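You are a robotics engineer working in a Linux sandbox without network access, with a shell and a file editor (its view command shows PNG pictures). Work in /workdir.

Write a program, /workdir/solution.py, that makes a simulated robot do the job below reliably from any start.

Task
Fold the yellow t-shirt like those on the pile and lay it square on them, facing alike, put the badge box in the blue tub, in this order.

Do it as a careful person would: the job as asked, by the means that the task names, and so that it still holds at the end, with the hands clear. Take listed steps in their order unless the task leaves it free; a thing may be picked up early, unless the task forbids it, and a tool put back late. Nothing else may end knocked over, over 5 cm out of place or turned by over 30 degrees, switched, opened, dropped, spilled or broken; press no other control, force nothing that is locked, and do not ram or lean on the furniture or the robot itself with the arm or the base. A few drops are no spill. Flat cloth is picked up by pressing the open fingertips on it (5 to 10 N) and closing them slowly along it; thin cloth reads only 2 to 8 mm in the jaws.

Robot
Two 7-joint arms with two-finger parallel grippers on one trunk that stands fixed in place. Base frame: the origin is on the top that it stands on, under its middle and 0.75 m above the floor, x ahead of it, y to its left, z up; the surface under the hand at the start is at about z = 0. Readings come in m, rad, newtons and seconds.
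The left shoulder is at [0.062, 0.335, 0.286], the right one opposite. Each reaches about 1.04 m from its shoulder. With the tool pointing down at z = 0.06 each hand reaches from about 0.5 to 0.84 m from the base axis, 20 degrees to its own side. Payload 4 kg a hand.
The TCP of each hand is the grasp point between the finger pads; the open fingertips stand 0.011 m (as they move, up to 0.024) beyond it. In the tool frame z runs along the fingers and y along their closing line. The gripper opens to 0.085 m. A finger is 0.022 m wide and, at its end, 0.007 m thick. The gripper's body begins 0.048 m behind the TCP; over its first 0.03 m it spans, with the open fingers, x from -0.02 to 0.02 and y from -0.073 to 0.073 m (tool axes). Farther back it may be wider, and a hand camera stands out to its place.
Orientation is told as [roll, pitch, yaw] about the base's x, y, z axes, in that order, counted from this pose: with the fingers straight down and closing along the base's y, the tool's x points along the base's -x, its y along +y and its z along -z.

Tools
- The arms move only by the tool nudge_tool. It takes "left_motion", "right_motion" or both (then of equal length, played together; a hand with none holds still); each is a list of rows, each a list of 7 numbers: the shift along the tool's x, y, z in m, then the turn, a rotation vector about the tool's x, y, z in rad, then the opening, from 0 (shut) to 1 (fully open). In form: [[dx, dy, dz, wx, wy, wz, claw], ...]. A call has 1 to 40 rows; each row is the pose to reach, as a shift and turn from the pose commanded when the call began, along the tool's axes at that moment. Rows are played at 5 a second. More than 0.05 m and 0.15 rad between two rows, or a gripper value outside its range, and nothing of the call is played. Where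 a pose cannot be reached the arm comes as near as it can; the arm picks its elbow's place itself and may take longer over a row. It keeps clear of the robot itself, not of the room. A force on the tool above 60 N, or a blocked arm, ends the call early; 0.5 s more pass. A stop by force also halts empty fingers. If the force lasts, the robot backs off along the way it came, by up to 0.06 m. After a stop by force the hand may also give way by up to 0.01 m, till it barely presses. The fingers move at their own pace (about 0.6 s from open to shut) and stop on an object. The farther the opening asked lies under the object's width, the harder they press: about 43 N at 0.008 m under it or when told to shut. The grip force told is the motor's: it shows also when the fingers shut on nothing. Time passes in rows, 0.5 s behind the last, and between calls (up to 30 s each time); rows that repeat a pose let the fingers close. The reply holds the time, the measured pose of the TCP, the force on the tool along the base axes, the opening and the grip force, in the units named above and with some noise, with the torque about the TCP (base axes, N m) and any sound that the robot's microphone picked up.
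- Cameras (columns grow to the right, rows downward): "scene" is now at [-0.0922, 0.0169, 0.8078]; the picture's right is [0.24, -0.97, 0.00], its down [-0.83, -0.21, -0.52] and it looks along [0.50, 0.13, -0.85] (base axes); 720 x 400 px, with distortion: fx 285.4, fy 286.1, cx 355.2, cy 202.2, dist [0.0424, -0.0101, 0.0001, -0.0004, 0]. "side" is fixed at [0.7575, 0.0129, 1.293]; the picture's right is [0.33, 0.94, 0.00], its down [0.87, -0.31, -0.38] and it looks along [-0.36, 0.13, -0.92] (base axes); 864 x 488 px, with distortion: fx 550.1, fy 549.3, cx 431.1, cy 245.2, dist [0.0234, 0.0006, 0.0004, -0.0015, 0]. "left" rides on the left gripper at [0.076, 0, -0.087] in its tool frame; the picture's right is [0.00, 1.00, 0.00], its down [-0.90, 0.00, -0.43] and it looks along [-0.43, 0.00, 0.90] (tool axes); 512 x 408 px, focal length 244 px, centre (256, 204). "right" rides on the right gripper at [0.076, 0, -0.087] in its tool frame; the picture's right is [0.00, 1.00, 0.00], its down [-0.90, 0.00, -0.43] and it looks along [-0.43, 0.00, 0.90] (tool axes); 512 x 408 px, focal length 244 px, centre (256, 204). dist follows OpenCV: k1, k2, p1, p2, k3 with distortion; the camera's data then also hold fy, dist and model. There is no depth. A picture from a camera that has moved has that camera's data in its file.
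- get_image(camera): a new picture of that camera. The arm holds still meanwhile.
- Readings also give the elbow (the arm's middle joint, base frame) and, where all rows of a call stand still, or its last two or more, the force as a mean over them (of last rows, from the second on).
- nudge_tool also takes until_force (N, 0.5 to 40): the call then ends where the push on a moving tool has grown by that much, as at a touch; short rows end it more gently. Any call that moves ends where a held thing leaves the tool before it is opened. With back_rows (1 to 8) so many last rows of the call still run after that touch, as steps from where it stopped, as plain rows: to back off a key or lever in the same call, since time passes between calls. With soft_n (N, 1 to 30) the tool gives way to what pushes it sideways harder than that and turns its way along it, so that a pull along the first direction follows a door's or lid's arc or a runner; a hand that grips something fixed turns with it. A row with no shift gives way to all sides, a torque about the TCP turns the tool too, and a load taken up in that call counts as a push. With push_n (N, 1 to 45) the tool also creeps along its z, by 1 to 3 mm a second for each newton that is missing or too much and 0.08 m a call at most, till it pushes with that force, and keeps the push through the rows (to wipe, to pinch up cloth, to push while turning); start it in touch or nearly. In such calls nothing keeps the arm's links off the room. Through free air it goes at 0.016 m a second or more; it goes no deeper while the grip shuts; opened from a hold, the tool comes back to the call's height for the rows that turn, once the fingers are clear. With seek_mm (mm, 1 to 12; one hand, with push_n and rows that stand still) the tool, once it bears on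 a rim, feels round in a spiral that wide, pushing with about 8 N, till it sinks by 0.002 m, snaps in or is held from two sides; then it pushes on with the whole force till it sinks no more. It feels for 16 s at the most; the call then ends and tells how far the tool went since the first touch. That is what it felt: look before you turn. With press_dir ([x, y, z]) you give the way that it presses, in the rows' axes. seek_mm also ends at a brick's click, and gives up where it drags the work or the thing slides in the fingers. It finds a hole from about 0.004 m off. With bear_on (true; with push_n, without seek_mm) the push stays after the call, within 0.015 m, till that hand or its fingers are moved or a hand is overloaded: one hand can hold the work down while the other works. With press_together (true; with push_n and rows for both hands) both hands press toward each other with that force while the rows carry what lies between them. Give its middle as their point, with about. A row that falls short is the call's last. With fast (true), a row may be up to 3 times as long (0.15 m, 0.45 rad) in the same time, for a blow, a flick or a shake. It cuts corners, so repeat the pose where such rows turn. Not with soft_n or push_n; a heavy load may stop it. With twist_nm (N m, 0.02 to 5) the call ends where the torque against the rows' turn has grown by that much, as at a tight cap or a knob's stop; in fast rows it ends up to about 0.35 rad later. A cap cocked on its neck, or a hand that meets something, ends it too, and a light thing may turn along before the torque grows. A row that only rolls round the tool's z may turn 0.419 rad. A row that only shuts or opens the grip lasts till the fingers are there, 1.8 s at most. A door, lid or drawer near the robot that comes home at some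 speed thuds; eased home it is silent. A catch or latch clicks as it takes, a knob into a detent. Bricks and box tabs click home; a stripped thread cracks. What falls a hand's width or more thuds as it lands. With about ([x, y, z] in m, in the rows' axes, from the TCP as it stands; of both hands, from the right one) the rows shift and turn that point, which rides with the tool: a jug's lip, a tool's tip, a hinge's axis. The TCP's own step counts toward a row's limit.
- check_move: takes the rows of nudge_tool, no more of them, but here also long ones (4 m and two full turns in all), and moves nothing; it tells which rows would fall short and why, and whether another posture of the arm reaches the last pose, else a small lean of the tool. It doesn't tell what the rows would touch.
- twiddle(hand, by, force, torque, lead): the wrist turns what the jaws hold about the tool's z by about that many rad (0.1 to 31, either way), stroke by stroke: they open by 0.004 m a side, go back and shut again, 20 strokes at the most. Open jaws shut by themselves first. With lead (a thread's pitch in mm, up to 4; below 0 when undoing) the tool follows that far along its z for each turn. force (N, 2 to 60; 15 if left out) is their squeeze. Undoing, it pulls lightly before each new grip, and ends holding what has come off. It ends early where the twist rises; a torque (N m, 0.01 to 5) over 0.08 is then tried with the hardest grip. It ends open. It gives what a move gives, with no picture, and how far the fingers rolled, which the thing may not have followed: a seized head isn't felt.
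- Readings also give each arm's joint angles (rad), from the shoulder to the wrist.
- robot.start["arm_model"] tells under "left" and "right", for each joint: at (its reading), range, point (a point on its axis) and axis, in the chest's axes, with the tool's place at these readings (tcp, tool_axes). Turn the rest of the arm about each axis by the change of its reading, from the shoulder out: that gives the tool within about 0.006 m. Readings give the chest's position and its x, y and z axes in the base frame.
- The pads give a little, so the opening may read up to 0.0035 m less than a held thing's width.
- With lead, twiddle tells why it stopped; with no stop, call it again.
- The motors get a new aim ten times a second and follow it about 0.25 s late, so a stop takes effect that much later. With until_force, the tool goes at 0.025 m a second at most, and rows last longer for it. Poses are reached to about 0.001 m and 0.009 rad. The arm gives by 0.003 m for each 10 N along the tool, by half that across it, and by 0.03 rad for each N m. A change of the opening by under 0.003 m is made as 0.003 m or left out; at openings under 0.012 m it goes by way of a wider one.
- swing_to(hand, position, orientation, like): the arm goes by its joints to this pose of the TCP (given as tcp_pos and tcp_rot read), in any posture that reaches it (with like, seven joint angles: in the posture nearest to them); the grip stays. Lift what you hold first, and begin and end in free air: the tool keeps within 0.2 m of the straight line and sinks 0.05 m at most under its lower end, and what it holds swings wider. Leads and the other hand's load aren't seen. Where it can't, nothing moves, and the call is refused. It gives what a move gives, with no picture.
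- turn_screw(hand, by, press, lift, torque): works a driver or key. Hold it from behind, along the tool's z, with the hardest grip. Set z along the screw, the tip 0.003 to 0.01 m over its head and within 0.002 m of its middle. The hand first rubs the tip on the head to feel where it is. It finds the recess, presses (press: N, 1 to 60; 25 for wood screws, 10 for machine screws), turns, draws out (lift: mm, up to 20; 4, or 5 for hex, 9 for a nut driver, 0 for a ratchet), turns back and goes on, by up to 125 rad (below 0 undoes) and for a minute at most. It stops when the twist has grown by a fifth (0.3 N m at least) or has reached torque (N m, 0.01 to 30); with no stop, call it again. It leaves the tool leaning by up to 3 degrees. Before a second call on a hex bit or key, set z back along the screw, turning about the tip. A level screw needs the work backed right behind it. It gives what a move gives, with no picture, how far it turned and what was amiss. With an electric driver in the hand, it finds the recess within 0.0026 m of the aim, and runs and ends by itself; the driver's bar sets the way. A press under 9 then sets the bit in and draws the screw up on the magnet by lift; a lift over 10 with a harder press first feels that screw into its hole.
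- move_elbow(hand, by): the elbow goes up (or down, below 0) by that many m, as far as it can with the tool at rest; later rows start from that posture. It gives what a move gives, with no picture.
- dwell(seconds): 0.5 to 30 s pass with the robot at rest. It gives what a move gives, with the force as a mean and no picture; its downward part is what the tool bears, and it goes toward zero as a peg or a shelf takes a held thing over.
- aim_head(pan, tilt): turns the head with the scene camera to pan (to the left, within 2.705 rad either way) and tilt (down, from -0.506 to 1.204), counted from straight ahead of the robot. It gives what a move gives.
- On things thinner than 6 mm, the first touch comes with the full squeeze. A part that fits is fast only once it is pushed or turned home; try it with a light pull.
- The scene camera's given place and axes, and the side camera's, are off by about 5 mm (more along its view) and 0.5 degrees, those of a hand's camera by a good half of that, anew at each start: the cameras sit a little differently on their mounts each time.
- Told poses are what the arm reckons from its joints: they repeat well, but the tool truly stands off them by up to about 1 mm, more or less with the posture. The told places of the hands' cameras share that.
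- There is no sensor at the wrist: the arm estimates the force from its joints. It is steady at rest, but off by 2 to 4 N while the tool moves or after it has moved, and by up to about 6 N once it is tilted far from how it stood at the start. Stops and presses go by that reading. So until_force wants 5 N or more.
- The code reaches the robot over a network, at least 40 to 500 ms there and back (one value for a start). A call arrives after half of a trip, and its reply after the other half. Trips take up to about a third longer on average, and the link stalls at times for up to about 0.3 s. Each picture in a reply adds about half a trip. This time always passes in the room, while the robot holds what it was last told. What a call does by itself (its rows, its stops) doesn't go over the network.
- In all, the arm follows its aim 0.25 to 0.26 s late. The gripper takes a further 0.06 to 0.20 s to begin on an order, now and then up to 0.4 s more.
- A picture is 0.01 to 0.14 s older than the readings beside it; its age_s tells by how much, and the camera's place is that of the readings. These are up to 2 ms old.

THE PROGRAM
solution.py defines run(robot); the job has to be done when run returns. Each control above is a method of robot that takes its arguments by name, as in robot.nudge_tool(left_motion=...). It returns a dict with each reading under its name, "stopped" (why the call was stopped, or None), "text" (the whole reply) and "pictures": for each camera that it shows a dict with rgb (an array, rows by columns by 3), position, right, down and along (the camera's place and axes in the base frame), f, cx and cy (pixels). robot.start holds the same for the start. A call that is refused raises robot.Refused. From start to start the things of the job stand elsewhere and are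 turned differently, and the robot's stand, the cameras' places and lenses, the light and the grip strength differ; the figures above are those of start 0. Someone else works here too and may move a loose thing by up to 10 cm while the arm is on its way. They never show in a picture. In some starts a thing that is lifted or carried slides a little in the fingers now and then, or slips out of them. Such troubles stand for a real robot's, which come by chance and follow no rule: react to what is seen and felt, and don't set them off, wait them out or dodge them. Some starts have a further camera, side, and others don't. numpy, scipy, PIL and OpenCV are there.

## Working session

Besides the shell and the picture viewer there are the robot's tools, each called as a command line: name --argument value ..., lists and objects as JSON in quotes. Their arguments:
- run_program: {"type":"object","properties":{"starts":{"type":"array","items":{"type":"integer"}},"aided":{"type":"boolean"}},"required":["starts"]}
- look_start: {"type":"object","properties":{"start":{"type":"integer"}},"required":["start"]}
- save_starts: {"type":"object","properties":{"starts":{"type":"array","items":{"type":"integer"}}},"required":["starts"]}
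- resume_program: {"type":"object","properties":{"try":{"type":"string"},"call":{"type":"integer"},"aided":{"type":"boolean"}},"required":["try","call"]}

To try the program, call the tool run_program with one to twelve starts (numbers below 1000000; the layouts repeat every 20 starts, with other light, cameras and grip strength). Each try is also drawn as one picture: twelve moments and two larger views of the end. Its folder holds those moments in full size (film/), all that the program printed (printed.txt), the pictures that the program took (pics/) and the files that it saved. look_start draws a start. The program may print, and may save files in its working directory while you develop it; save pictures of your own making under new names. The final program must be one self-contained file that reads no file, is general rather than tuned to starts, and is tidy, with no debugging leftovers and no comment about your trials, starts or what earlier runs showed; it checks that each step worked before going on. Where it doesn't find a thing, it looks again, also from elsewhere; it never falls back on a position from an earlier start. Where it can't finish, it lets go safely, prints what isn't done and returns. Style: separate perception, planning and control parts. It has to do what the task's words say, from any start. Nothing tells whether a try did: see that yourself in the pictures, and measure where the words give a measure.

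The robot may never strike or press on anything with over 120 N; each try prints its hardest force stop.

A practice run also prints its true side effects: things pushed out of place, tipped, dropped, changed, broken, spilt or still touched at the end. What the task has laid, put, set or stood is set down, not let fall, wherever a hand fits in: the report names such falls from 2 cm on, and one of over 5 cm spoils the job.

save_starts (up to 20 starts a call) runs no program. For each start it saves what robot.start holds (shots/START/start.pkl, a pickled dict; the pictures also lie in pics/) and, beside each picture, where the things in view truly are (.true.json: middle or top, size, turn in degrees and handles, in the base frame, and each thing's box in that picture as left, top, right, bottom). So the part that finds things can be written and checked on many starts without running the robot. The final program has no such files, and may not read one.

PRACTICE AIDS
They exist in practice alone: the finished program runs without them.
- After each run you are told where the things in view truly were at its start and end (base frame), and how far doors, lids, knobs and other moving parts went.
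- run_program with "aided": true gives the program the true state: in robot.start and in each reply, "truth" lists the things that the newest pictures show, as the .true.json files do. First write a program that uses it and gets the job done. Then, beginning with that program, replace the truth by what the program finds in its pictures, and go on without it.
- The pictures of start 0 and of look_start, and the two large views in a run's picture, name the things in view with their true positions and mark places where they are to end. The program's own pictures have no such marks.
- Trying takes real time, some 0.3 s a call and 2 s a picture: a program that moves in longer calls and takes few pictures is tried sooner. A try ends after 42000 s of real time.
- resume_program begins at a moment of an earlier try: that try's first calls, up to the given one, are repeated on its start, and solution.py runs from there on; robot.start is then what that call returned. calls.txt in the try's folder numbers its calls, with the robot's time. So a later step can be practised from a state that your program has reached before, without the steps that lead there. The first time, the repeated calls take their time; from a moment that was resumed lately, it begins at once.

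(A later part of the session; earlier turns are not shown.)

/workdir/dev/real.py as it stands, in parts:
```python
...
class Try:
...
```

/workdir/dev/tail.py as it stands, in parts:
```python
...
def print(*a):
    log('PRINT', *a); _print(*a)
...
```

View /workdir/sim/v.png

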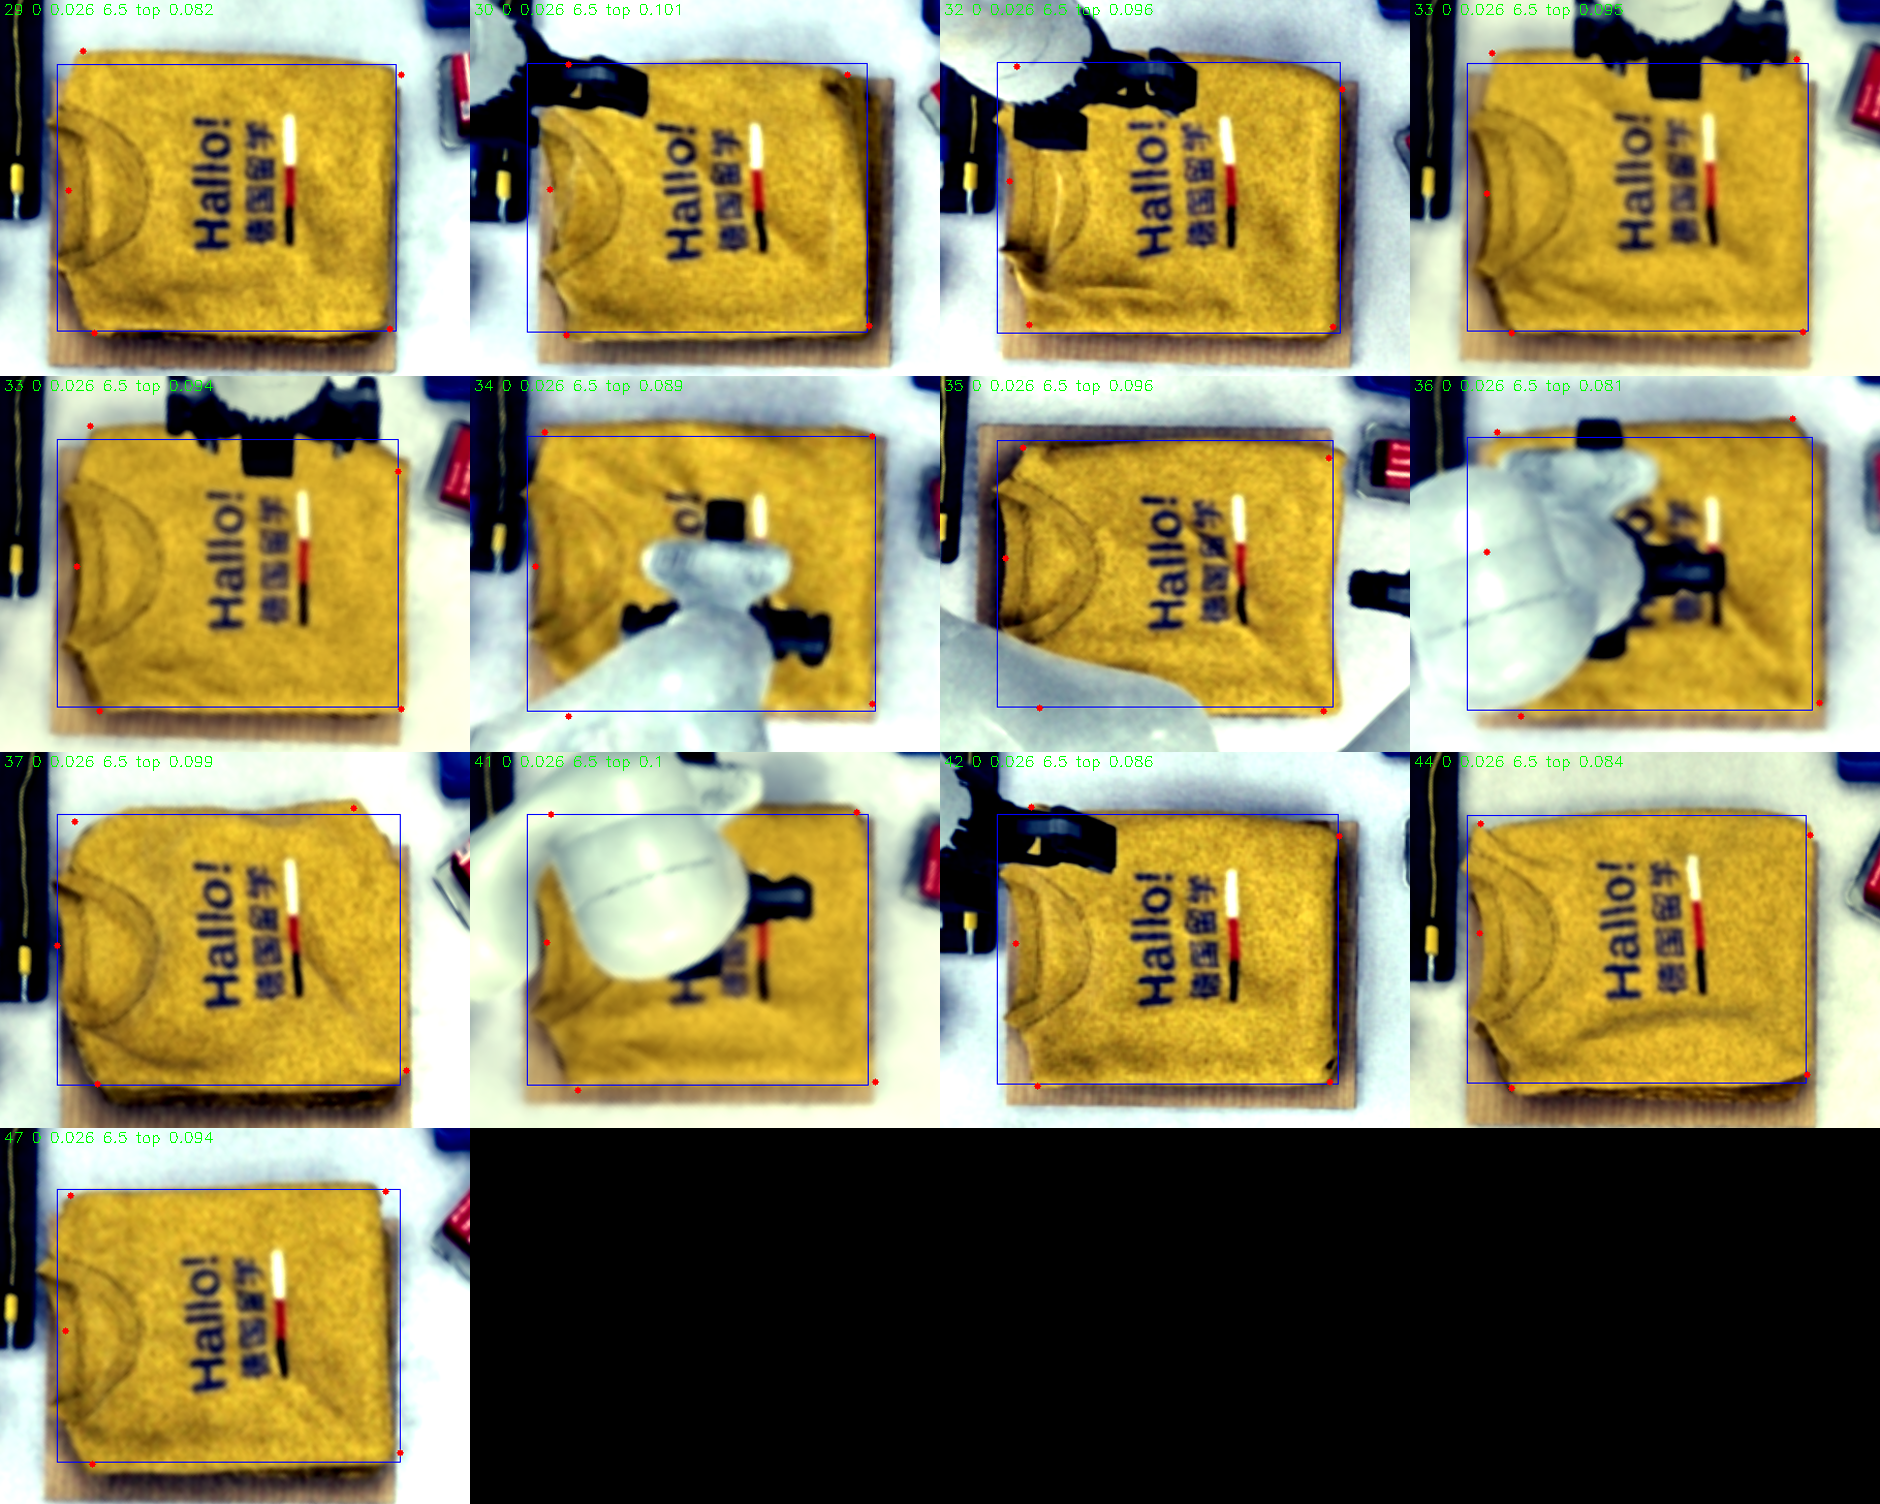

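```bash
cd /workdir/keep; sed -n '/\[125\] t=276.6 collar_grip/,/\[142\] t=331.1 next_step/p' 018_start30/log.txt | grep -v STATE | cut -c1-260; cat ../dev/pick.py | head -30; python3 - <<'EOF'
import json
d=[json.loads(l) for l in open('/workdir/keep/018_start33/calls.jsonl')]
for x in d:
    if x['n']==117 and 'r' in x: print(x['r'].get('truth'))
EOF
```

```text
< [125] t=276.6 collar_grip (right,[[0.27  0.322]
 [0.31  0.325]
 [0.36  0.328]],3.715)
> [125] pick_up_at
   [126] nudge_tool 5 {'fast': True} t=282.7 dt=6.1 real=3 03:59 
        l [0.419 0.599 0.424] F[-0.4  0.1 -0.9] w=0.0851 g=0.0 q[-1.1  0.4 -0.7  1.1  0.3  1.8 -0.2]
> [126] pinch
   [127] nudge_tool 11 {'fast': True} t=286.2 dt=3.5 real=21 04:00 
        r [0.27  0.323 0.075] F[ 0.4 -1.8  6. ] w=0.0455 g=0.7 q[ 1.2  1.2 -0.2  0.7  0.2  1.3 -1.3]
   [128] nudge_tool 5 {'push_n': 8.0} t=294.1 dt=7.9 real=300 04:05 
        r [0.27  0.324 0.077] F[1.3 0.1 8. ] w=0.0076 g=5.3 q[ 1.2  1.1 -0.2  0.7  0.2  1.3 -1.3]
< [128] t=294.1 pinch None
   [129] get_image  {'camera': 'left'} t=294.1 dt=0.0 real=14 04:05 
   [130] get_image  {'camera': 'right'} t=294.1 dt=0.0 real=17 04:05 
< [130] t=294.1 pick_up_at right
> [130] lay_doubled
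> [130] hang_up
   [131] nudge_tool 23 {'fast': True} t=301.0 dt=6.9 real=111 04:07 
        r [ 0.589 -0.098  0.959] F[-0.5 -1.1 -1.9] w=0.0043 g=34.2 q[-0.1  0.2 -0.2  0.6 -0.9  0.9  0.7]
> [131] slide_board
> [131] find_pile
   [132] nudge_tool 5 {'fast': True} t=303.0 dt=2.0 real=32 04:08 
        l [0.379 0.443 0.425] F[-0.2  1.  -1.1] w=0.0851 g=0.2 q[-0.6  0.1 -0.3  1.4  0.   1.7 -1.3]
   [133] get_image  {'camera': 'left'} t=303.0 dt=0.0 real=8 04:08 
< [133] t=303.0 find_pile B([0.378 0.412] 1 [0.362 0.286 0.045])
   [134] nudge_tool 14 {'fast': True} t=308.2 dt=5.2 real=83 04:09 
        l [0.379 0.217 0.093] F[-0.3 -0.4  0.9] w=0.0851 g=0.0 q[-0.2  0.5 -0.7  2.1  0.5  0.6  0.7]
   [135] nudge_tool 16 {'until_force': 8} t=312.3 dt=4.1 real=57 04:10 
        l [0.379 0.217 0.013] F[ 0.3 -0.8  1.1] w=0.0851 g=0.1 q[ 0.   0.7 -0.4  2.2  0.7  0.4  0.5]
   [136] nudge_tool 23 {'fast': True} t=315.9 dt=3.6 real=53 04:11 STOP stopped in row 14 (left hand): the force on the tool passed its limit at 60 N (the readings are from after the stop); the commanded pose is now the me
        l [0.379 0.419 0.013] F[ 0.2 -0.4 -0.1] w=0.0851 g=0.1 q[-0.6  0.7 -0.5  2.2  0.9  0.4  1. ]
        TEXT stops so far: 1, the hardest at 60 N
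< [136] t=315.9 slide_board TROUBLE an arm did not get to its place
< [136] t=315.9 hang_up TROUBLE an arm did not get to its place
< [136] t=315.9 lay_doubled TROUBLE an arm did not get to its place
< [136] t=315.9 shake_out TROUBLE an arm did not get to its place
< [136] t=315.9 check_on_pile TROUBLE an arm did not get to its place
PRINT Trying again: an arm did not get to its place.
PUT DOWN
   [137] get_image  {'camera': 'scene'} t=315.9 dt=0.0 real=8 04:11 
   [138] get_image  {'camera': 'side'} t=315.9 dt=0.0 real=12 04:11 
   [139] nudge_tool 5  t=320.0 dt=4.1 real=43 04:12 
        l [0.378 0.417 0.123] F[ 1.6  0.7 -0.5] w=0.0851 g=0.0 q[-0.9  0.5 -0.8  2.1  0.5  0.7  1.3]
        TEXT stops so far: 1, the hardest at 60 N
   [140] nudge_tool 8 {'fast': True} t=323.5 dt=3.5 real=56 04:13 
        l [0.418 0.45  0.374] F[-0.5 -0.6  0.7] w=0.0851 g=0.0 q[-0.5  0.2 -0.2  1.5  0.   1.5 -0. ]
        TEXT stops so far: 1, the hardest at 60 N
   [141] nudge_tool 15 {'fast': True} t=328.0 dt=4.5 real=67 04:14 
        r [ 0.448 -0.018  0.075] F[0.8 0.1 0.4] w=0.0043 g=34.3 q[ 0.6  0.7 -0.1  1.6  0.1  0.8 -0.1]
        TEXT stops so far: 1, the hardest at 60 N
   [142] nudge_tool 5  t=331.1 dt=3.1 real=50 04:15 
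        l [0.418 0.45  0.374] F[-0.4 -0.6  0.8] w=0.0851 g=0.1 q[-0.5  0.2 -0.2  1.5  0.   1.5 -0. ]
        r [ 0.448 -0.018  0.185] F[ 2.4 -1.   1.4] w=0.0392 g=0.1 q[ 0.6  0.6 -0.2  1.5  0.1  1.1 -0.1]
        TEXT stops so far: 1, the hardest at 60 N
> [142] t=331.1 next_step
"""pick.py RUN COLS W 'spec' ... ; spec = KEY[+k]:camera[:x0,y0,x1,y1]  -> k-th picture of that camera after the log line matching KEY"""
import sys,re,glob,cv2,numpy as np
sys.path.insert(0,'/workdir/sim'); import mont
run,cols,w=sys.argv[1],int(sys.argv[2]),int(sys.argv[3]); ims=[];labels=[]
lanes=None
if '@' in run: run,l=run.split('@'); lanes=[int(x) for x in l.split(',')]
dirs=sorted(glob.glob(f'/workdir/keep/{run}_*start*') or glob.glob(f'/workdir/runs/{run}_*start*'),key=lambda d:int(re.findall(r'start(\d+)',d)[-1]))
for d in dirs:
    lane=int(re.findall(r'start(\d+)',d)[-1])
    if lanes and lane not in lanes: continue
    L=open(d+'/log.txt').read().split('\n')
    for spec in sys.argv[4:]:
        p=spec.split(':'); m=re.match(r'(.*?)(?:#(\d+))?([+-]\d+)?$',p[0]); key,occ,k=m[1],int(m[2] or 0),int(m[3] or 0)
        hit=[l for l in L if re.search(key,l) and re.search(r'\[(\d+)\]',l)]
        im=None
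        if len(hit)>occ:
            n=int(re.search(r'\[(\d+)\]',hit[occ])[1]); fs=sorted(glob.glob(f'{d}/pics/*_{p[1]}.png')); ns=[0]+[int(re.search(r'\[(\d+)\]',l)[1]) for l in L if 'get_image' in l and p[1] in l]
            i=sum(x<=n for x in ns)+k
            if 0<=i<len(fs):
                im=cv2.imread(fs[i]); lab=f'{lane}:{ns[i]}'
                if len(p)>2: x0,y0,x1,y1=map(int,p[2].split(',')); im=im[y0:y1,x0:x1]
        if im is not None: ims.append(im); labels.append(lab)
        elif len(sys.argv)>5: ims.append(np.zeros((10,20,3),np.uint8)); labels.append(str(lane))
mont.montage(ims,cols,w,labels=labels)
[{'name': 'yellow t-shirt', 'centre': [0.406, 0.423, 0.057], 'corners': [[0.55, 0.571, 0.068], [0.226, 0.566, 0.053], [0.257, 0.269, 0.052], [0.567, 0.281, 0.063]], 'top_z': 0.095, 'own_corners': [[0.26, 0.342, 0.047], [0.267, 0.462, 0.047], [0.354, 0.396, 0.046], [0.362, 0.447, 0.053]], 'lies_open': 0.3, 'neck': [0.225, 0.416, 0.047]}, {'name': 'badge box', 'centre': [0.646, 0.547, 0.019], 'size': [0.075, 0.05, 0.03], 'yaw': 75.0, 'tilt': 0, 'foot_top_z': [0.004, 0.034]}, {'name': 'fair tub', 'top': [0.645, 0.703, 0.004], 'size': [0.144, 0.104], 'yaw': 91.0}, {'name': 'folded yellow t-shirt', 'centre': [0.377, 0.414, 0.035], 'size': [0.286, 0.372, 0.02], 'yaw': 92.0, 'tilt': 0, 'foot_top_z': [0.026, 0.045]}, {'name': 'shirt basket', 'centre': [0.422, -0.364, 0.03], 'size': [0.24, 0.31, 0.06], 'yaw': 90.0, 'tilt': 0, 'foot_top_z': [0.0, 0.06]}, {'name': 'folded yellow t-shirt', 'centre': [0.372, 0.407, 0.015], 'size': [0.286, 0.372, 0.02], 'yaw': 89.0, 'tilt': 0, 'foot_top_z': [0.002, 0.028]}, {'name': 'shirt board', 'centre': [0.38, 0.4, 0.003], 'size': [0.32, 0.39, 0.006], 'yaw': 91.0, 'tilt': 0, 'foot_top_z': [0.0, 0.006]}]
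```

```bash
cd /workdir/keep; sed -n '/\[203\] t=368.8 collar_grip/,/END/p' 018_start36/log.txt | grep -v STATE | grep -v get_image | cut -c1-220 | head -90
```

```text
< [203] t=368.8 collar_grip (right,[[0.245 0.337]
 [0.275 0.338]
 [0.315 0.34 ]
 [0.365 0.342]],2.520)
> [203] pick_up_at
   [204] nudge_tool 5 {'fast': True} t=372.4 dt=3.6 real=2 04:36 
        l [0.42  0.6   0.424] F[-0.2  0.5  0. ] w=0.0852 g=0.1 q[-0.8  0.3 -0.2  1.1  0.1  1.7 -0. ]
> [204] pinch
   [205] nudge_tool 11 {'fast': True} t=375.6 dt=3.2 real=10 04:36 
        r [0.244 0.337 0.07 ] F[-0.5 -0.9  4.4] w=0.0456 g=0.2 q[ 1.2  1.2 -0.4  0.6  0.4  1.4 -1.4]
   [206] nudge_tool 5 {'push_n': 8.0} t=383.0 dt=7.4 real=141 04:38 
        r [0.245 0.338 0.072] F[-1.7 -0.9  7.9] w=0.0048 g=5.6 q[ 1.2  1.2 -0.4  0.6  0.4  1.4 -1.4]
< [206] t=383.0 pinch None
< [208] t=383.0 pick_up_at right
> [208] lay_doubled
> [208] hang_up
   [209] nudge_tool 23 {'fast': True} t=386.0 dt=3.0 real=52 04:39 STOP stopped in row 11 (right hand): the held thing left the tool; the commanded pose is now the measured one
        r [0.264 0.289 0.59 ] F[-1.1 -0.9 -0.6] w=0.0 g=23.8 q[ 1.   0.4 -0.6  0.8  0.5  1.2 -0.3]
< [209] t=386.0 hang_up TROUBLE an arm did not get to its place
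< [209] t=386.0 lay_doubled TROUBLE an arm did not get to its place
< [209] t=386.0 shake_out TROUBLE an arm did not get to its place
< [209] t=386.0 check_on_pile TROUBLE an arm did not get to its place
PRINT Trying again: an arm did not get to its place.
PUT DOWN
   [212] nudge_tool 3  t=387.7 dt=1.7 real=24 04:40 
        l [0.42  0.6   0.424] F[-0.1  0.7 -0.2] w=0.0852 g=0.1 q[-0.8  0.3 -0.2  1.1  0.1  1.7 -0. ]
        r [0.264 0.288 0.59 ] F[-0.8 -1.7  0.6] w=0.0348 g=0.0 q[ 1.   0.4 -0.6  0.8  0.5  1.2 -0.3]
> [212] t=387.7 next_step
   [213] nudge_tool 10 {'fast': True} t=391.1 dt=3.4 real=4 04:40 
        l [0.43  0.341 0.444] F[-0.5  0.9  0.1] w=0.0852 g=0.0 q[-0.2  0.1 -0.2  1.3  0.   1.7 -1.6]
        r [ 0.43  -0.099  0.444] F[-1.6 -1.3  0.3] w=0.0852 g=0.1 q[ 0.7  0.3  0.2  1.1 -0.1  1.8 -2.1]
   [217] nudge_tool 2 {'fast': True} t=392.7 dt=1.6 real=1 04:40 
        l [0.365 0.311 0.523] F[ 1.   1.  -0.9] w=0.0852 g=0.1 q[-0.2 -0.1 -0.2  1.3 -0.   1.8 -1.6]
        r [ 0.376 -0.211  0.524] F[-0.8  1.   1.1] w=0.0852 g=0.1 q[ 0.6 -0.   0.3  1.2  0.   1.8 -1.9]
   [221] nudge_tool 2 {'fast': True} t=394.9 dt=2.2 real=2 04:40 
        l [0.336 0.408 0.523] F[ 0.8  1.7 -0.5] w=0.0852 g=0.1 q[-0.3 -0.1 -0.   1.3 -0.   1.8 -1.3]
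        r [ 0.297 -0.133  0.523] F[-0.6 -0.2  0.4] w=0.0852 g=0.0 q[ 0.8 -0.1  0.1  1.3  0.   1.8 -2.3]
   [222] swing_to   t=400.0 dt=5.1 real=5 04:40 
        l [0.335 0.409 0.523] F[ 0.4  1.9 -0.7] w=0.0852 g=0.1 q[-0.2 -0.1  0.   1.3  0.   1.8 -0. ]
   [223] nudge_tool 5 {'fast': True} t=401.7 dt=1.7 real=2 04:40 
        l [0.336 0.409 0.524] F[0.3 1.1 0.2] w=0.0852 g=0.1 q[-1.3 -0.2 -0.7  1.3 -0.2  1.8 -1.1]
   [227] nudge_tool 3 {'fast': True} t=403.3 dt=1.6 real=1 04:40 
        l [0.341 0.281 0.583] F[ 1.7  1.7 -1.1] w=0.0852 g=0.1 q[-1.2 -0.3 -0.6  1.2 -0.5  1.9 -1.2]
        r [ 0.342 -0.283  0.582] F[ 0.5 -0.3  0.8] w=0.0852 g=0.0 q[ 0.7 -0.2  0.3  1.2  0.1  1.8 -1.9]
   [228] swing_to   t=407.6 dt=4.3 real=4 04:40 
        l [0.341 0.281 0.582] F[-0.4  3.6  0.3] w=0.0852 g=0.0 q[ 0.2 -0.2 -0.   1.2 -0.   1.8  0. ]
   [229] nudge_tool 7 {'fast': True} t=409.8 dt=2.2 real=2 04:40 
        l [0.342 0.282 0.583] F[ 0.8  1.7 -0.4] w=0.0852 g=0.1 q[-0.5 -0.2 -0.4  1.2 -0.2  1.8 -1.6]
   [230] swing_to   t=416.8 dt=7.0 real=6 04:40 
        r [ 0.342 -0.281  0.583] F[-0.9  0.8 -0.9] w=0.0852 g=0.0 q[ 0.2 -0.2  0.   1.2  0.   1.8 -0. ]
   [231] nudge_tool 7 {'fast': True} t=419.1 dt=2.3 real=2 04:40 
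        r [ 0.341 -0.281  0.582] F[-1.5 -0.6  0.9] w=0.0852 g=0.0 q[-0.5 -0.2 -0.4  1.2 -0.2  1.8 -1.5]
> [234] check_on_pile
   [235] nudge_tool 7 {'fast': True} t=421.6 dt=2.5 real=2 04:40 
        r [ 0.419 -0.199  0.373] F[-0.9 -0.5  0.1] w=0.0852 g=0.0 q[-0.1  0.2 -0.6  1.4  0.1  1.5 -0.1]
   [236] nudge_tool 4 {'fast': True} t=423.7 dt=2.1 real=2 04:40 
        l [0.382 0.47  0.425] F[-0.9  0.4 -0.9] w=0.0852 g=0.0 q[-0.6  0.1 -0.2  1.4  0.   1.7 -1.2]
   [238] nudge_tool 1 {'fast': True} t=425.4 dt=1.7 real=1 04:40 
        l [0.322 0.435 0.424] F[-1.  0.  1.] w=0.0852 g=0.1 q[-0.6 -0.1 -0.2  1.6 -0.   1.7 -1.2]
   [240] nudge_tool 1 {'fast': True} t=427.0 dt=1.6 real=1 04:40 
        l [0.381 0.397 0.425] F[ 0.5  0.4 -0.4] w=0.0852 g=0.1 q[-0.5  0.  -0.3  1.4  0.   1.7 -1.4]
   [242] nudge_tool 1 {'fast': True} t=428.6 dt=1.6 real=1 04:40 
        l [0.442 0.435 0.425] F[ 1.1  0.2 -0.4] w=0.0852 g=0.1 q[-0.5  0.2 -0.2  1.2  0.   1.7 -1.4]
  find_print 9.0000 None area 0.094
PRINT Trying again: the shirt does not lie square.
> [243] shake_out
< [243] t=428.6 collar_grip (right,[[0.24  0.321]
 [0.27  0.322]
 [0.36  0.325]],1.469)
> [243] pick_up_at
   [244] nudge_tool 5 {'fast': True} t=431.6 dt=3.0 real=2 04:40 
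        l [0.421 0.599 0.425] F[-0.3  0.1  0.4] w=0.0852 g=0.0 q[-1.1  0.4 -0.8  1.   0.3  1.8 -0.2]
> [244] pinch
   [245] nudge_tool 11 {'fast': True} t=435.3 dt=3.7 real=37 04:41 
        r [0.237 0.323 0.078] F[-1.8 -3.1 15.4] w=0.0439 g=4.3 q[ 1.2  1.1 -0.4  0.8  0.4  1.3 -1.5]
   [246] nudge_tool 5 {'push_n': 8.0} t=438.8 dt=3.5 real=88 04:42 
        r [0.238 0.324 0.083] F[-2.6  0.1  8.8] w=0.0072 g=23.0 q[ 1.2  1.1 -0.4  0.8  0.4  1.3 -1.4]
< [246] t=438.8 pinch None
< [248] t=438.8 pick_up_at right
> [248] lay_doubled
> [248] hang_up
   [249] nudge_tool 23 {'fast': True} t=444.2 dt=5.4 real=97 04:44 
        r [ 0.587 -0.099  0.959] F[-0.1  0.5 -0.9] w=0.006 g=20.4 q[-0.3  0.2 -0.6  0.6 -0.7  0.8  0.6]
> [249] slide_board
> [249] find_pile
   [250] nudge_tool 5 {'fast': True} t=446.6 dt=2.4 real=40 04:45 
        l [0.382 0.445 0.425] F[ 0.2 -1.   0.4] w=0.0852 g=0.0 q[-0.7  0.1 -0.4  1.4  0.   1.7 -1.3]
< [251] t=446.6 find_pile B([0.383 0.416] 2 [0.368 0.29  0.043])
   [252] nudge_tool 14 {'fast': True} t=450.2 dt=3.6 real=59 04:46 
        l [0.383 0.22  0.092] F[-0.5  0.7  0.4] w=0.0852 g=0.0 q[-0.2  0.6 -0.7  2.1  0.6  0.7  0.6]
```

```bash
cd /workdir/dev; python3 - <<'EOF'
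from real import *
T=Try('018',30)
for n in (133,136,138,146):
    d=[d for d in T.calls if d['n']==n][0]
    print(n,d['name'],[(t['name'],t.get('centre'),t.get('yaw'),t.get('size'),t.get('tilt')) for t in d['r'].get('truth') or [] if 'lead' not in t['name'] or 'tray' in t['name']])
print([d for d in T.calls if d['n']==136][0]['r']['text'])
ims=[cv2.imread(T.files[n][1]) for n in (137,138)]
ims[0]=cv2.resize(ims[0],None,fx=2,fy=2); ims[1]=cv2.resize(ims[1],None,fx=1440/864,fy=1440/864)
cv2.imwrite('/workdir/sim/v.png',np.vstack(ims))
EOF
grep -h "stopped in row" /workdir/keep/01*/log.txt | cut -c1-200
```

```text
133 get_image [('yellow t-shirt', [0.625, -0.059, 0.767], None, None, None), ('badge box', [0.661, 0.527, 0.019], 126.0, [0.075, 0.05, 0.03], 0), ('fair tub', None, 90.0, [0.144, 0.104], None), ('folded yellow t-shirt', [0.375, 0.413, 0.035], 91.0, [0.286, 0.372, 0.02], 0), ('folded yellow t-shirt', [0.37, 0.407, 0.015], 89.0, [0.286, 0.372, 0.02], 0), ('shirt board', [0.377, 0.399, 0.003], 90.0, [0.32, 0.39, 0.006], 0)]
136 nudge_tool [('yellow t-shirt', [0.625, -0.058, 0.767], None, None, None), ('badge box', [0.661, 0.527, 0.019], 126.0, [0.075, 0.05, 0.03], 0), ('fair tub', None, 90.0, [0.144, 0.104], None), ('shirt board', [0.38, 0.59, 0.003], 89.0, [0.32, 0.39, 0.006], 0), ('folded yellow t-shirt', [0.372, 0.593, 0.015], 88.0, [0.286, 0.372, 0.02], 0), ('folded yellow t-shirt', [0.377, 0.597, 0.035], 91.0, [0.286, 0.372, 0.02], 0), ('yellow plug', [0.147, 0.425, 0.012], -91.0, [0.014, 0.014, 0.07], 91), ('blue plug', [0.113, 0.455, 0.011], -178.0, [0.014, 0.014, 0.07], 90), ('helper tray', [0.659, 0.517, 0.005], 126.0, [0.105, 0.085, 0.009], 0), ('grey plug', [0.079, 0.435, 0.011], -178.0, [0.014, 0.014, 0.07], 90), ('green plug', [0.045, 0.47, 0.011], -21.0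, [0.014, 0.014, 0.07], 90), ('white plug', [0.011, 0.42, 0.012], -78.0, [0.014, 0.014, 0.07], 92), ('blue tub', [0.665, 0.683, 0.018], 90.0, [0.15, 0.11, 0.035], 0)]
138 get_image [('yellow t-shirt', [0.625, -0.058, 0.767], None, None, None), ('badge box', [0.661, 0.527, 0.019], 126.0, [0.075, 0.05, 0.03], 0), ('fair tub', None, 90.0, [0.144, 0.104], None), ('shirt board', [0.38, 0.59, 0.003], 89.0, [0.32, 0.39, 0.006], 0), ('folded yellow t-shirt', [0.372, 0.593, 0.015], 88.0, [0.286, 0.372, 0.02], 0), ('folded yellow t-shirt', [0.377, 0.597, 0.035], 91.0, [0.286, 0.372, 0.02], 0), ('yellow plug', [0.147, 0.425, 0.012], -91.0, [0.014, 0.014, 0.07], 91), ('blue plug', [0.113, 0.455, 0.011], -178.0, [0.014, 0.014, 0.07], 90), ('helper tray', [0.659, 0.517, 0.005], 126.0, [0.105, 0.085, 0.009], 0), ('grey plug', [0.079, 0.435, 0.011], -178.0, [0.014, 0.014, 0.07], 90), ('green plug', [0.045, 0.47, 0.011], -21.0, [0.014, 0.014, 0.07], 90), ('white plug', [0.011, 0.42, 0.012], -78.0, [0.014, 0.014, 0.07], 92), ('blue tub', [0.665, 0.683, 0.018], 90.0, [0.15, 0.11, 0.035], 0)]
146 get_image [('yellow t-shirt', [0.488, -0.002, 0.042], None, None, None), ('badge box', [0.661, 0.527, 0.019], 126.0, [0.075, 0.05, 0.03], 0), ('fair tub', None, 90.0, [0.144, 0.104], None)]
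t: 315.9
left_tcp_pos: [0.3786, 0.4188, 0.0134]
left_tcp_rot: [-0.005, 0.007, 1.564]
left_force: [0.2, -0.4, -0.1]
left_wrist_torque: [-0.15, 0.05, -0.21]
left_width: 0.0851
left_grip_force: 0.1
left_joint angles: [-0.642, 0.7, -0.492, 2.234, 0.867, 0.4, 1.004]
left_elbow: [0.2719, 0.4962, 0.6089]
right_tcp_pos: [0.5878, -0.0973, 0.9595]
right_tcp_rot: [-3.11, 1.429, 0.815]
right_force: [-1.1, -0.4, -0.5]
right_wrist_torque: [-0.37, 0.36, -0.17]
right_width: 0.0043
right_grip_force: 34.0
right_joint angles: [-0.052, 0.209, -0.178, 0.599, -0.932, 0.871, 0.646]
right_elbow: [0.1461, -0.34, 0.698]
left joints allow a turn about the tool's z of: [2.443, -6.109]
chest position: [0.0001, 0.0001, 0.2859]
chest axes: [[1.0, 0.0, 0.0], [0.0, 1.0, 0.0], [0.0, 0.0, 1.0]]
head pan, tilt: [0.12, 0.843]
stops so far: 1, the hardest at 60 N
stopped in row 14 (left hand): the force on the tool passed its limit at 60 N (the readings are from after the stop); the commanded pose is now the measured one
   [17] nudge_tool 14 {'until_force': 6} t=30.6 dt=2.6 real=4 17:19 STOP stopped in row 10 (left hand): the force on the tool changed by as much as was asked; the commanded pose now lies on the row's 
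   [17] nudge_tool 14 {'until_force': 6} t=33.6 dt=2.4 real=3 17:19 STOP stopped in row 9 (left hand): the force on the tool changed by as much as was asked; the commanded pose now lies on the row's l
   [17] nudge_tool 14 {'until_force': 6} t=38.1 dt=2.7 real=5 17:19 STOP stopped in row 10 (left hand): the force on the tool changed by as much as was asked; the commanded pose now lies on the row's 
   [17] nudge_tool 14 {'until_force': 6} t=34.5 dt=2.8 real=5 17:19 STOP stopped in row 10 (left hand): the force on the tool changed by as much as was asked; the commanded pose now lies on the row's 
   [317] nudge_tool 10 {'until_force': 5} t=686.8 dt=1.8 real=20 19:02 STOP stopped in row 5 (left hand): the force on the tool changed by as much as was asked; the commanded pose now lies on the row'
   [17] nudge_tool 14 {'until_force': 6} t=34.1 dt=2.5 real=3 17:19 STOP stopped in row 9 (left hand): the force on the tool changed by as much as was asked; the commanded pose now lies on the row's l
   [74] nudge_tool 5  t=141.0 dt=3.9 real=51 17:40 STOP stopped in row 5 (left hand): the arm was blocked (arm near the other arm); the commanded pose is now the measured one
   [17] nudge_tool 14 {'until_force': 6} t=36.3 dt=2.7 real=3 19:59 STOP stopped in row 9 (left hand): the force on the tool changed by as much as was asked; the commanded pose now lies on the row's l
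   [17] nudge_tool 14 {'until_force': 6} t=33.8 dt=2.7 real=3 19:59 STOP stopped in row 9 (left hand): the force on the tool changed by as much as was asked; the commanded pose now lies on the row's l
   [17] nudge_tool 14 {'until_force': 6} t=30.4 dt=2.5 real=3 19:59 STOP stopped in row 9 (left hand): the force on the tool changed by as much as was asked; the commanded pose now lies on the row's l
   [17] nudge_tool 14 {'until_force': 6} t=37.8 dt=2.8 real=4 19:59 STOP stopped in row 10 (left hand): the force on the tool changed by as much as was asked; the commanded pose now lies on the row's 
   [17] nudge_tool 14 {'until_force': 6} t=37.7 dt=2.8 real=4 19:59 STOP stopped in row 10 (left hand): the force on the tool changed by as much as was asked; the commanded pose now lies on the row's 
   [17] nudge_tool 14 {'until_force': 6} t=31.5 dt=2.6 real=3 19:59 STOP stopped in row 10 (left hand): the force on the tool changed by as much as was asked; the commanded pose now lies on the row's 
   [17] nudge_tool 14 {'until_force': 6} t=36.4 dt=2.8 real=3 22:57 STOP stopped in row 10 (left hand): the force on the tool changed by as much as was asked; the commanded pose now lies on the row's 
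   [188] nudge_tool 13 {'until_force': 6} t=388.9 dt=3.7 real=4 23:56 STOP stopped in row 13 (left hand): the force on the tool changed by as much as was asked; the commanded pose now lies on the row'
   [17] nudge_tool 14 {'until_force': 6} t=33.3 dt=2.6 real=3 22:57 STOP stopped in row 10 (left hand): the force on the tool changed by as much as was asked; the commanded pose now lies on the row's 
   [17] nudge_tool 15 {'until_force': 6} t=28.4 dt=2.5 real=3 22:57 STOP stopped in row 10 (left hand): the force on the tool changed by as much as was asked; the commanded pose now lies on the row's 
   [47] nudge_tool 7 {'fast': True} t=74.3 dt=3.7 real=71 23:07 STOP stopped in row 7 (left hand): the held thing left the tool; the commanded pose is now the measured one
   [17] nudge_tool 14 {'until_force': 6} t=34.7 dt=2.7 real=3 22:57 STOP stopped in row 10 (left hand): the force on the tool changed by as much as was asked; the commanded pose now lies on the row's 
   [17] nudge_tool 14 {'until_force': 6} t=35.9 dt=2.6 real=2 22:57 STOP stopped in row 9 (left hand): the force on the tool changed by as much as was asked; the commanded pose now lies on the row's l
   [17] nudge_tool 14 {'until_force': 6} t=31.9 dt=2.4 real=3 22:57 STOP stopped in row 9 (left hand): the force on the tool changed by as much as was asked; the commanded pose now lies on the row's l
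   [17] nudge_tool 14 {'until_force': 6} t=36.0 dt=2.3 real=2 22:57 STOP stopped in row 8 (left hand): the force on the tool changed by as much as was asked; the commanded pose now lies on the row's l
   [17] nudge_tool 14 {'until_force': 6} t=34.2 dt=2.6 real=3 22:57 STOP stopped in row 10 (left hand): the force on the tool changed by as much as was asked; the commanded pose now lies on the row's 
   [17] nudge_tool 14 {'until_force': 6} t=32.8 dt=2.4 real=2 22:57 STOP stopped in row 9 (left hand): the force on the tool changed by as much as was asked; the commanded pose now lies on the row's l
   [17] nudge_tool 14 {'until_force': 6} t=36.4 dt=2.8 real=3 22:57 STOP stopped in row 10 (left hand): the force on the tool changed by as much as was asked; the commanded pose now lies on the row's 
   [125] nudge_tool 9 {'until_force': 5} t=264.2 dt=2.9 real=50 23:47 STOP stopped in row 9 (left hand): the force on the tool changed by as much as was asked; the commanded pose now lies on the row's
   [17] nudge_tool 14 {'until_force': 6} t=36.3 dt=2.6 real=3 22:57 STOP stopped in row 9 (left hand): the force on the tool changed by as much as was asked; the commanded pose now lies on the row's l
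   [17] nudge_tool 14 {'until_force': 6} t=30.6 dt=2.5 real=3 22:57 STOP stopped in row 9 (left hand): the force on the tool changed by as much as was asked; the commanded pose now lies on the row's l
   [17] nudge_tool 14 {'until_force': 6} t=33.5 dt=2.4 real=2 00:37 STOP stopped in row 9 (left hand): the force on the tool changed by as much as was asked; the commanded pose now lies on the row's l
   [17] nudge_tool 15 {'until_force': 6} t=34.1 dt=2.9 real=3 00:37 STOP stopped in row 10 (left hand): the force on the tool changed by as much as was asked; the commanded pose now lies on the row's 
   [17] nudge_tool 14 {'until_force': 6} t=35.1 dt=2.6 real=3 00:37 STOP stopped in row 10 (left hand): the force on the tool changed by as much as was asked; the commanded pose now lies on the row's 
   [42] nudge_tool 19 {'fast': True} t=82.3 dt=3.0 real=70 00:45 STOP stopped in row 12 (left hand): the held thing left the tool; the commanded pose is now the measured one
   [17] nudge_tool 14 {'until_force': 6} t=29.2 dt=2.6 real=3 00:37 STOP stopped in row 10 (left hand): the force on the tool changed by as much as was asked; the commanded pose now lies on the row's 
   [55] nudge_tool 6 {'fast': True} t=88.7 dt=3.2 real=60 00:45 STOP stopped in row 6 (left hand): the held thing left the tool; the commanded pose is now the measured one
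   [170] nudge_tool 13 {'until_force': 6} t=301.3 dt=3.4 real=4 01:20 STOP stopped in row 13 (left hand): the force on the tool changed by as much as was asked; the commanded pose now lies on the row'
   [17] nudge_tool 14 {'until_force': 6} t=35.6 dt=2.7 real=3 00:37 STOP stopped in row 10 (left hand): the force on the tool changed by as much as was asked; the commanded pose now lies on the row's 
   [17] nudge_tool 15 {'until_force': 6} t=37.3 dt=2.7 real=3 00:37 STOP stopped in row 10 (left hand): the force on the tool changed by as much as was asked; the commanded pose now lies on the row's 
   [17] nudge_tool 14 {'until_force': 6} t=32.7 dt=2.5 real=3 00:37 STOP stopped in row 9 (left hand): the force on the tool changed by as much as was asked; the commanded pose now lies on the row's l
   [166] nudge_tool 13 {'until_force': 6} t=332.3 dt=3.5 real=5 01:20 STOP stopped in row 13 (left hand): the force on the tool changed by as much as was asked; the commanded pose now lies on the row'
   [17] nudge_tool 14 {'until_force': 6} t=29.6 dt=2.5 real=3 00:37 STOP stopped in row 9 (left hand): the force on the tool changed by as much as was asked; the commanded pose now lies on the row's l
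   [17] nudge_tool 14 {'until_force': 6} t=33.0 dt=2.6 real=3 00:37 STOP stopped in row 10 (left hand): the force on the tool changed by as much as was asked; the commanded pose now lies on the row's 
   [148] nudge_tool 13 {'until_force': 6} t=309.5 dt=3.3 real=4 01:25 STOP stopped in row 13 (left hand): the force on the tool changed by as much as was asked; the commanded pose now lies on the row'
   [17] nudge_tool 14 {'until_force': 6} t=33.9 dt=2.6 real=2 00:37 STOP stopped in row 9 (left hand): the force on the tool changed by as much as was asked; the commanded pose now lies on the row's l
   [17] nudge_tool 14 {'until_force': 6} t=31.8 dt=2.4 real=3 00:37 STOP stopped in row 9 (left hand): the force on the tool changed by as much as was asked; the commanded pose now lies on the row's l
   [17] nudge_tool 14 {'until_force': 6} t=32.6 dt=2.7 real=3 00:37 STOP stopped in row 10 (left hand): the force on the tool changed by as much as was asked; the commanded pose now lies on the row's 
   [17] nudge_tool 14 {'until_force': 6} t=33.1 dt=2.4 real=4 02:48 STOP stopped in row 9 (left hand): the force on the tool changed by as much as was asked; the commanded pose now lies on the row's l
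   [150] nudge_tool 13 {'until_force': 6} t=295.4 dt=3.3 real=6 03:57 STOP stopped in row 13 (left hand): the force on the tool changed by as much as was asked; the commanded pose now lies on the row'
   [17] nudge_tool 14 {'until_force': 6} t=37.6 dt=2.9 real=5 02:47 STOP stopped in row 9 (left hand): the force on the tool changed by as much as was asked; the commanded pose now lies on the row's l
   [136] nudge_tool 23 {'fast': True} t=315.9 dt=3.6 real=53 04:11 STOP stopped in row 14 (left hand): the force on the tool passed its limit at 60 N (the readings are from after the stop); the comman
   [17] nudge_tool 14 {'until_force': 6} t=40.0 dt=2.9 real=5 02:48 STOP stopped in row 10 (left hand): the force on the tool changed by as much as was asked; the commanded pose now lies on the row's 
   [141] nudge_tool 12 {'fast': True} t=322.7 dt=2.3 real=4 04:03 STOP stopped in row 8 (left hand): the held thing left the tool; the commanded pose is now the measured one
   [154] nudge_tool 13 {'until_force': 6} t=344.8 dt=3.4 real=6 04:03 STOP stopped in row 12 (left hand): the force on the tool changed by as much as was asked; the commanded pose now lies on the row'
   [17] nudge_tool 14 {'until_force': 6} t=32.7 dt=2.4 real=4 02:47 STOP stopped in row 9 (left hand): the force on the tool changed by as much as was asked; the commanded pose now lies on the row's l
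   [17] nudge_tool 14 {'until_force': 6} t=34.0 dt=2.5 real=5 02:47 STOP stopped in row 9 (left hand): the force on the tool changed by as much as was asked; the commanded pose now lies on the row's l
   [157] nudge_tool 13 {'until_force': 6} t=317.5 dt=3.3 real=5 04:02 STOP stopped in row 13 (left hand): the force on the tool changed by as much as was asked; the commanded pose now lies on the row'
   [17] nudge_tool 14 {'until_force': 6} t=33.2 dt=2.5 real=4 02:48 STOP stopped in row 9 (left hand): the force on the tool changed by as much as was asked; the commanded pose now lies on the row's l
   [155] nudge_tool 13 {'until_force': 6} t=327.3 dt=3.4 real=5 04:08 STOP stopped in row 13 (left hand): the force on the tool changed by as much as was asked; the commanded pose now lies on the row'
   [17] nudge_tool 14 {'until_force': 6} t=31.9 dt=2.5 real=4 02:48 STOP stopped in row 10 (left hand): the force on the tool changed by as much as was asked; the commanded pose now lies on the row's 
   [209] nudge_tool 23 {'fast': True} t=386.0 dt=3.0 real=52 04:39 STOP stopped in row 11 (right hand): the held thing left the tool; the commanded pose is now the measured one
   [17] nudge_tool 14 {'until_force': 6} t=33.2 dt=2.4 real=4 02:47 STOP stopped in row 9 (left hand): the force on the tool changed by as much as was asked; the commanded pose now lies on the row's l
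   [17] nudge_tool 14 {'until_force': 6} t=34.9 dt=2.4 real=4 02:48 STOP stopped in row 9 (left hand): the force on the tool changed by as much as was asked; the commanded pose now lies on the row's l
   [154] nudge_tool 13 {'until_force': 6} t=302.8 dt=3.4 real=8 04:00 STOP stopped in row 13 (left hand): the force on the tool changed by as much as was asked; the commanded pose now lies on the row'
   [17] nudge_tool 14 {'until_force': 6} t=36.5 dt=2.7 real=5 02:48 STOP stopped in row 10 (left hand): the force on the tool changed by as much as was asked; the commanded pose now lies on the row's 
   [152] nudge_tool 13 {'until_force': 6} t=313.3 dt=3.3 real=4 04:05 STOP stopped in row 13 (left hand): the force on the tool changed by as much as was asked; the commanded pose now lies on the row'
   [17] nudge_tool 14 {'until_force': 6} t=31.7 dt=2.5 real=5 02:47 STOP stopped in row 9 (left hand): the force on the tool changed by as much as was asked; the commanded pose now lies on the row's l
   [164] nudge_tool 13 {'until_force': 6} t=316.5 dt=3.2 real=6 04:06 STOP stopped in row 13 (left hand): the force on the tool changed by as much as was asked; the commanded pose now lies on the row'
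   [17] nudge_tool 14 {'until_force': 6} t=28.6 dt=2.6 real=6 02:47 STOP stopped in row 10 (left hand): the force on the tool changed by as much as was asked; the commanded pose now lies on the row's 
   [186] nudge_tool 13 {'until_force': 6} t=340.7 dt=3.3 real=6 04:06 STOP stopped in row 13 (left hand): the force on the tool changed by as much as was asked; the commanded pose now lies on the row'
```

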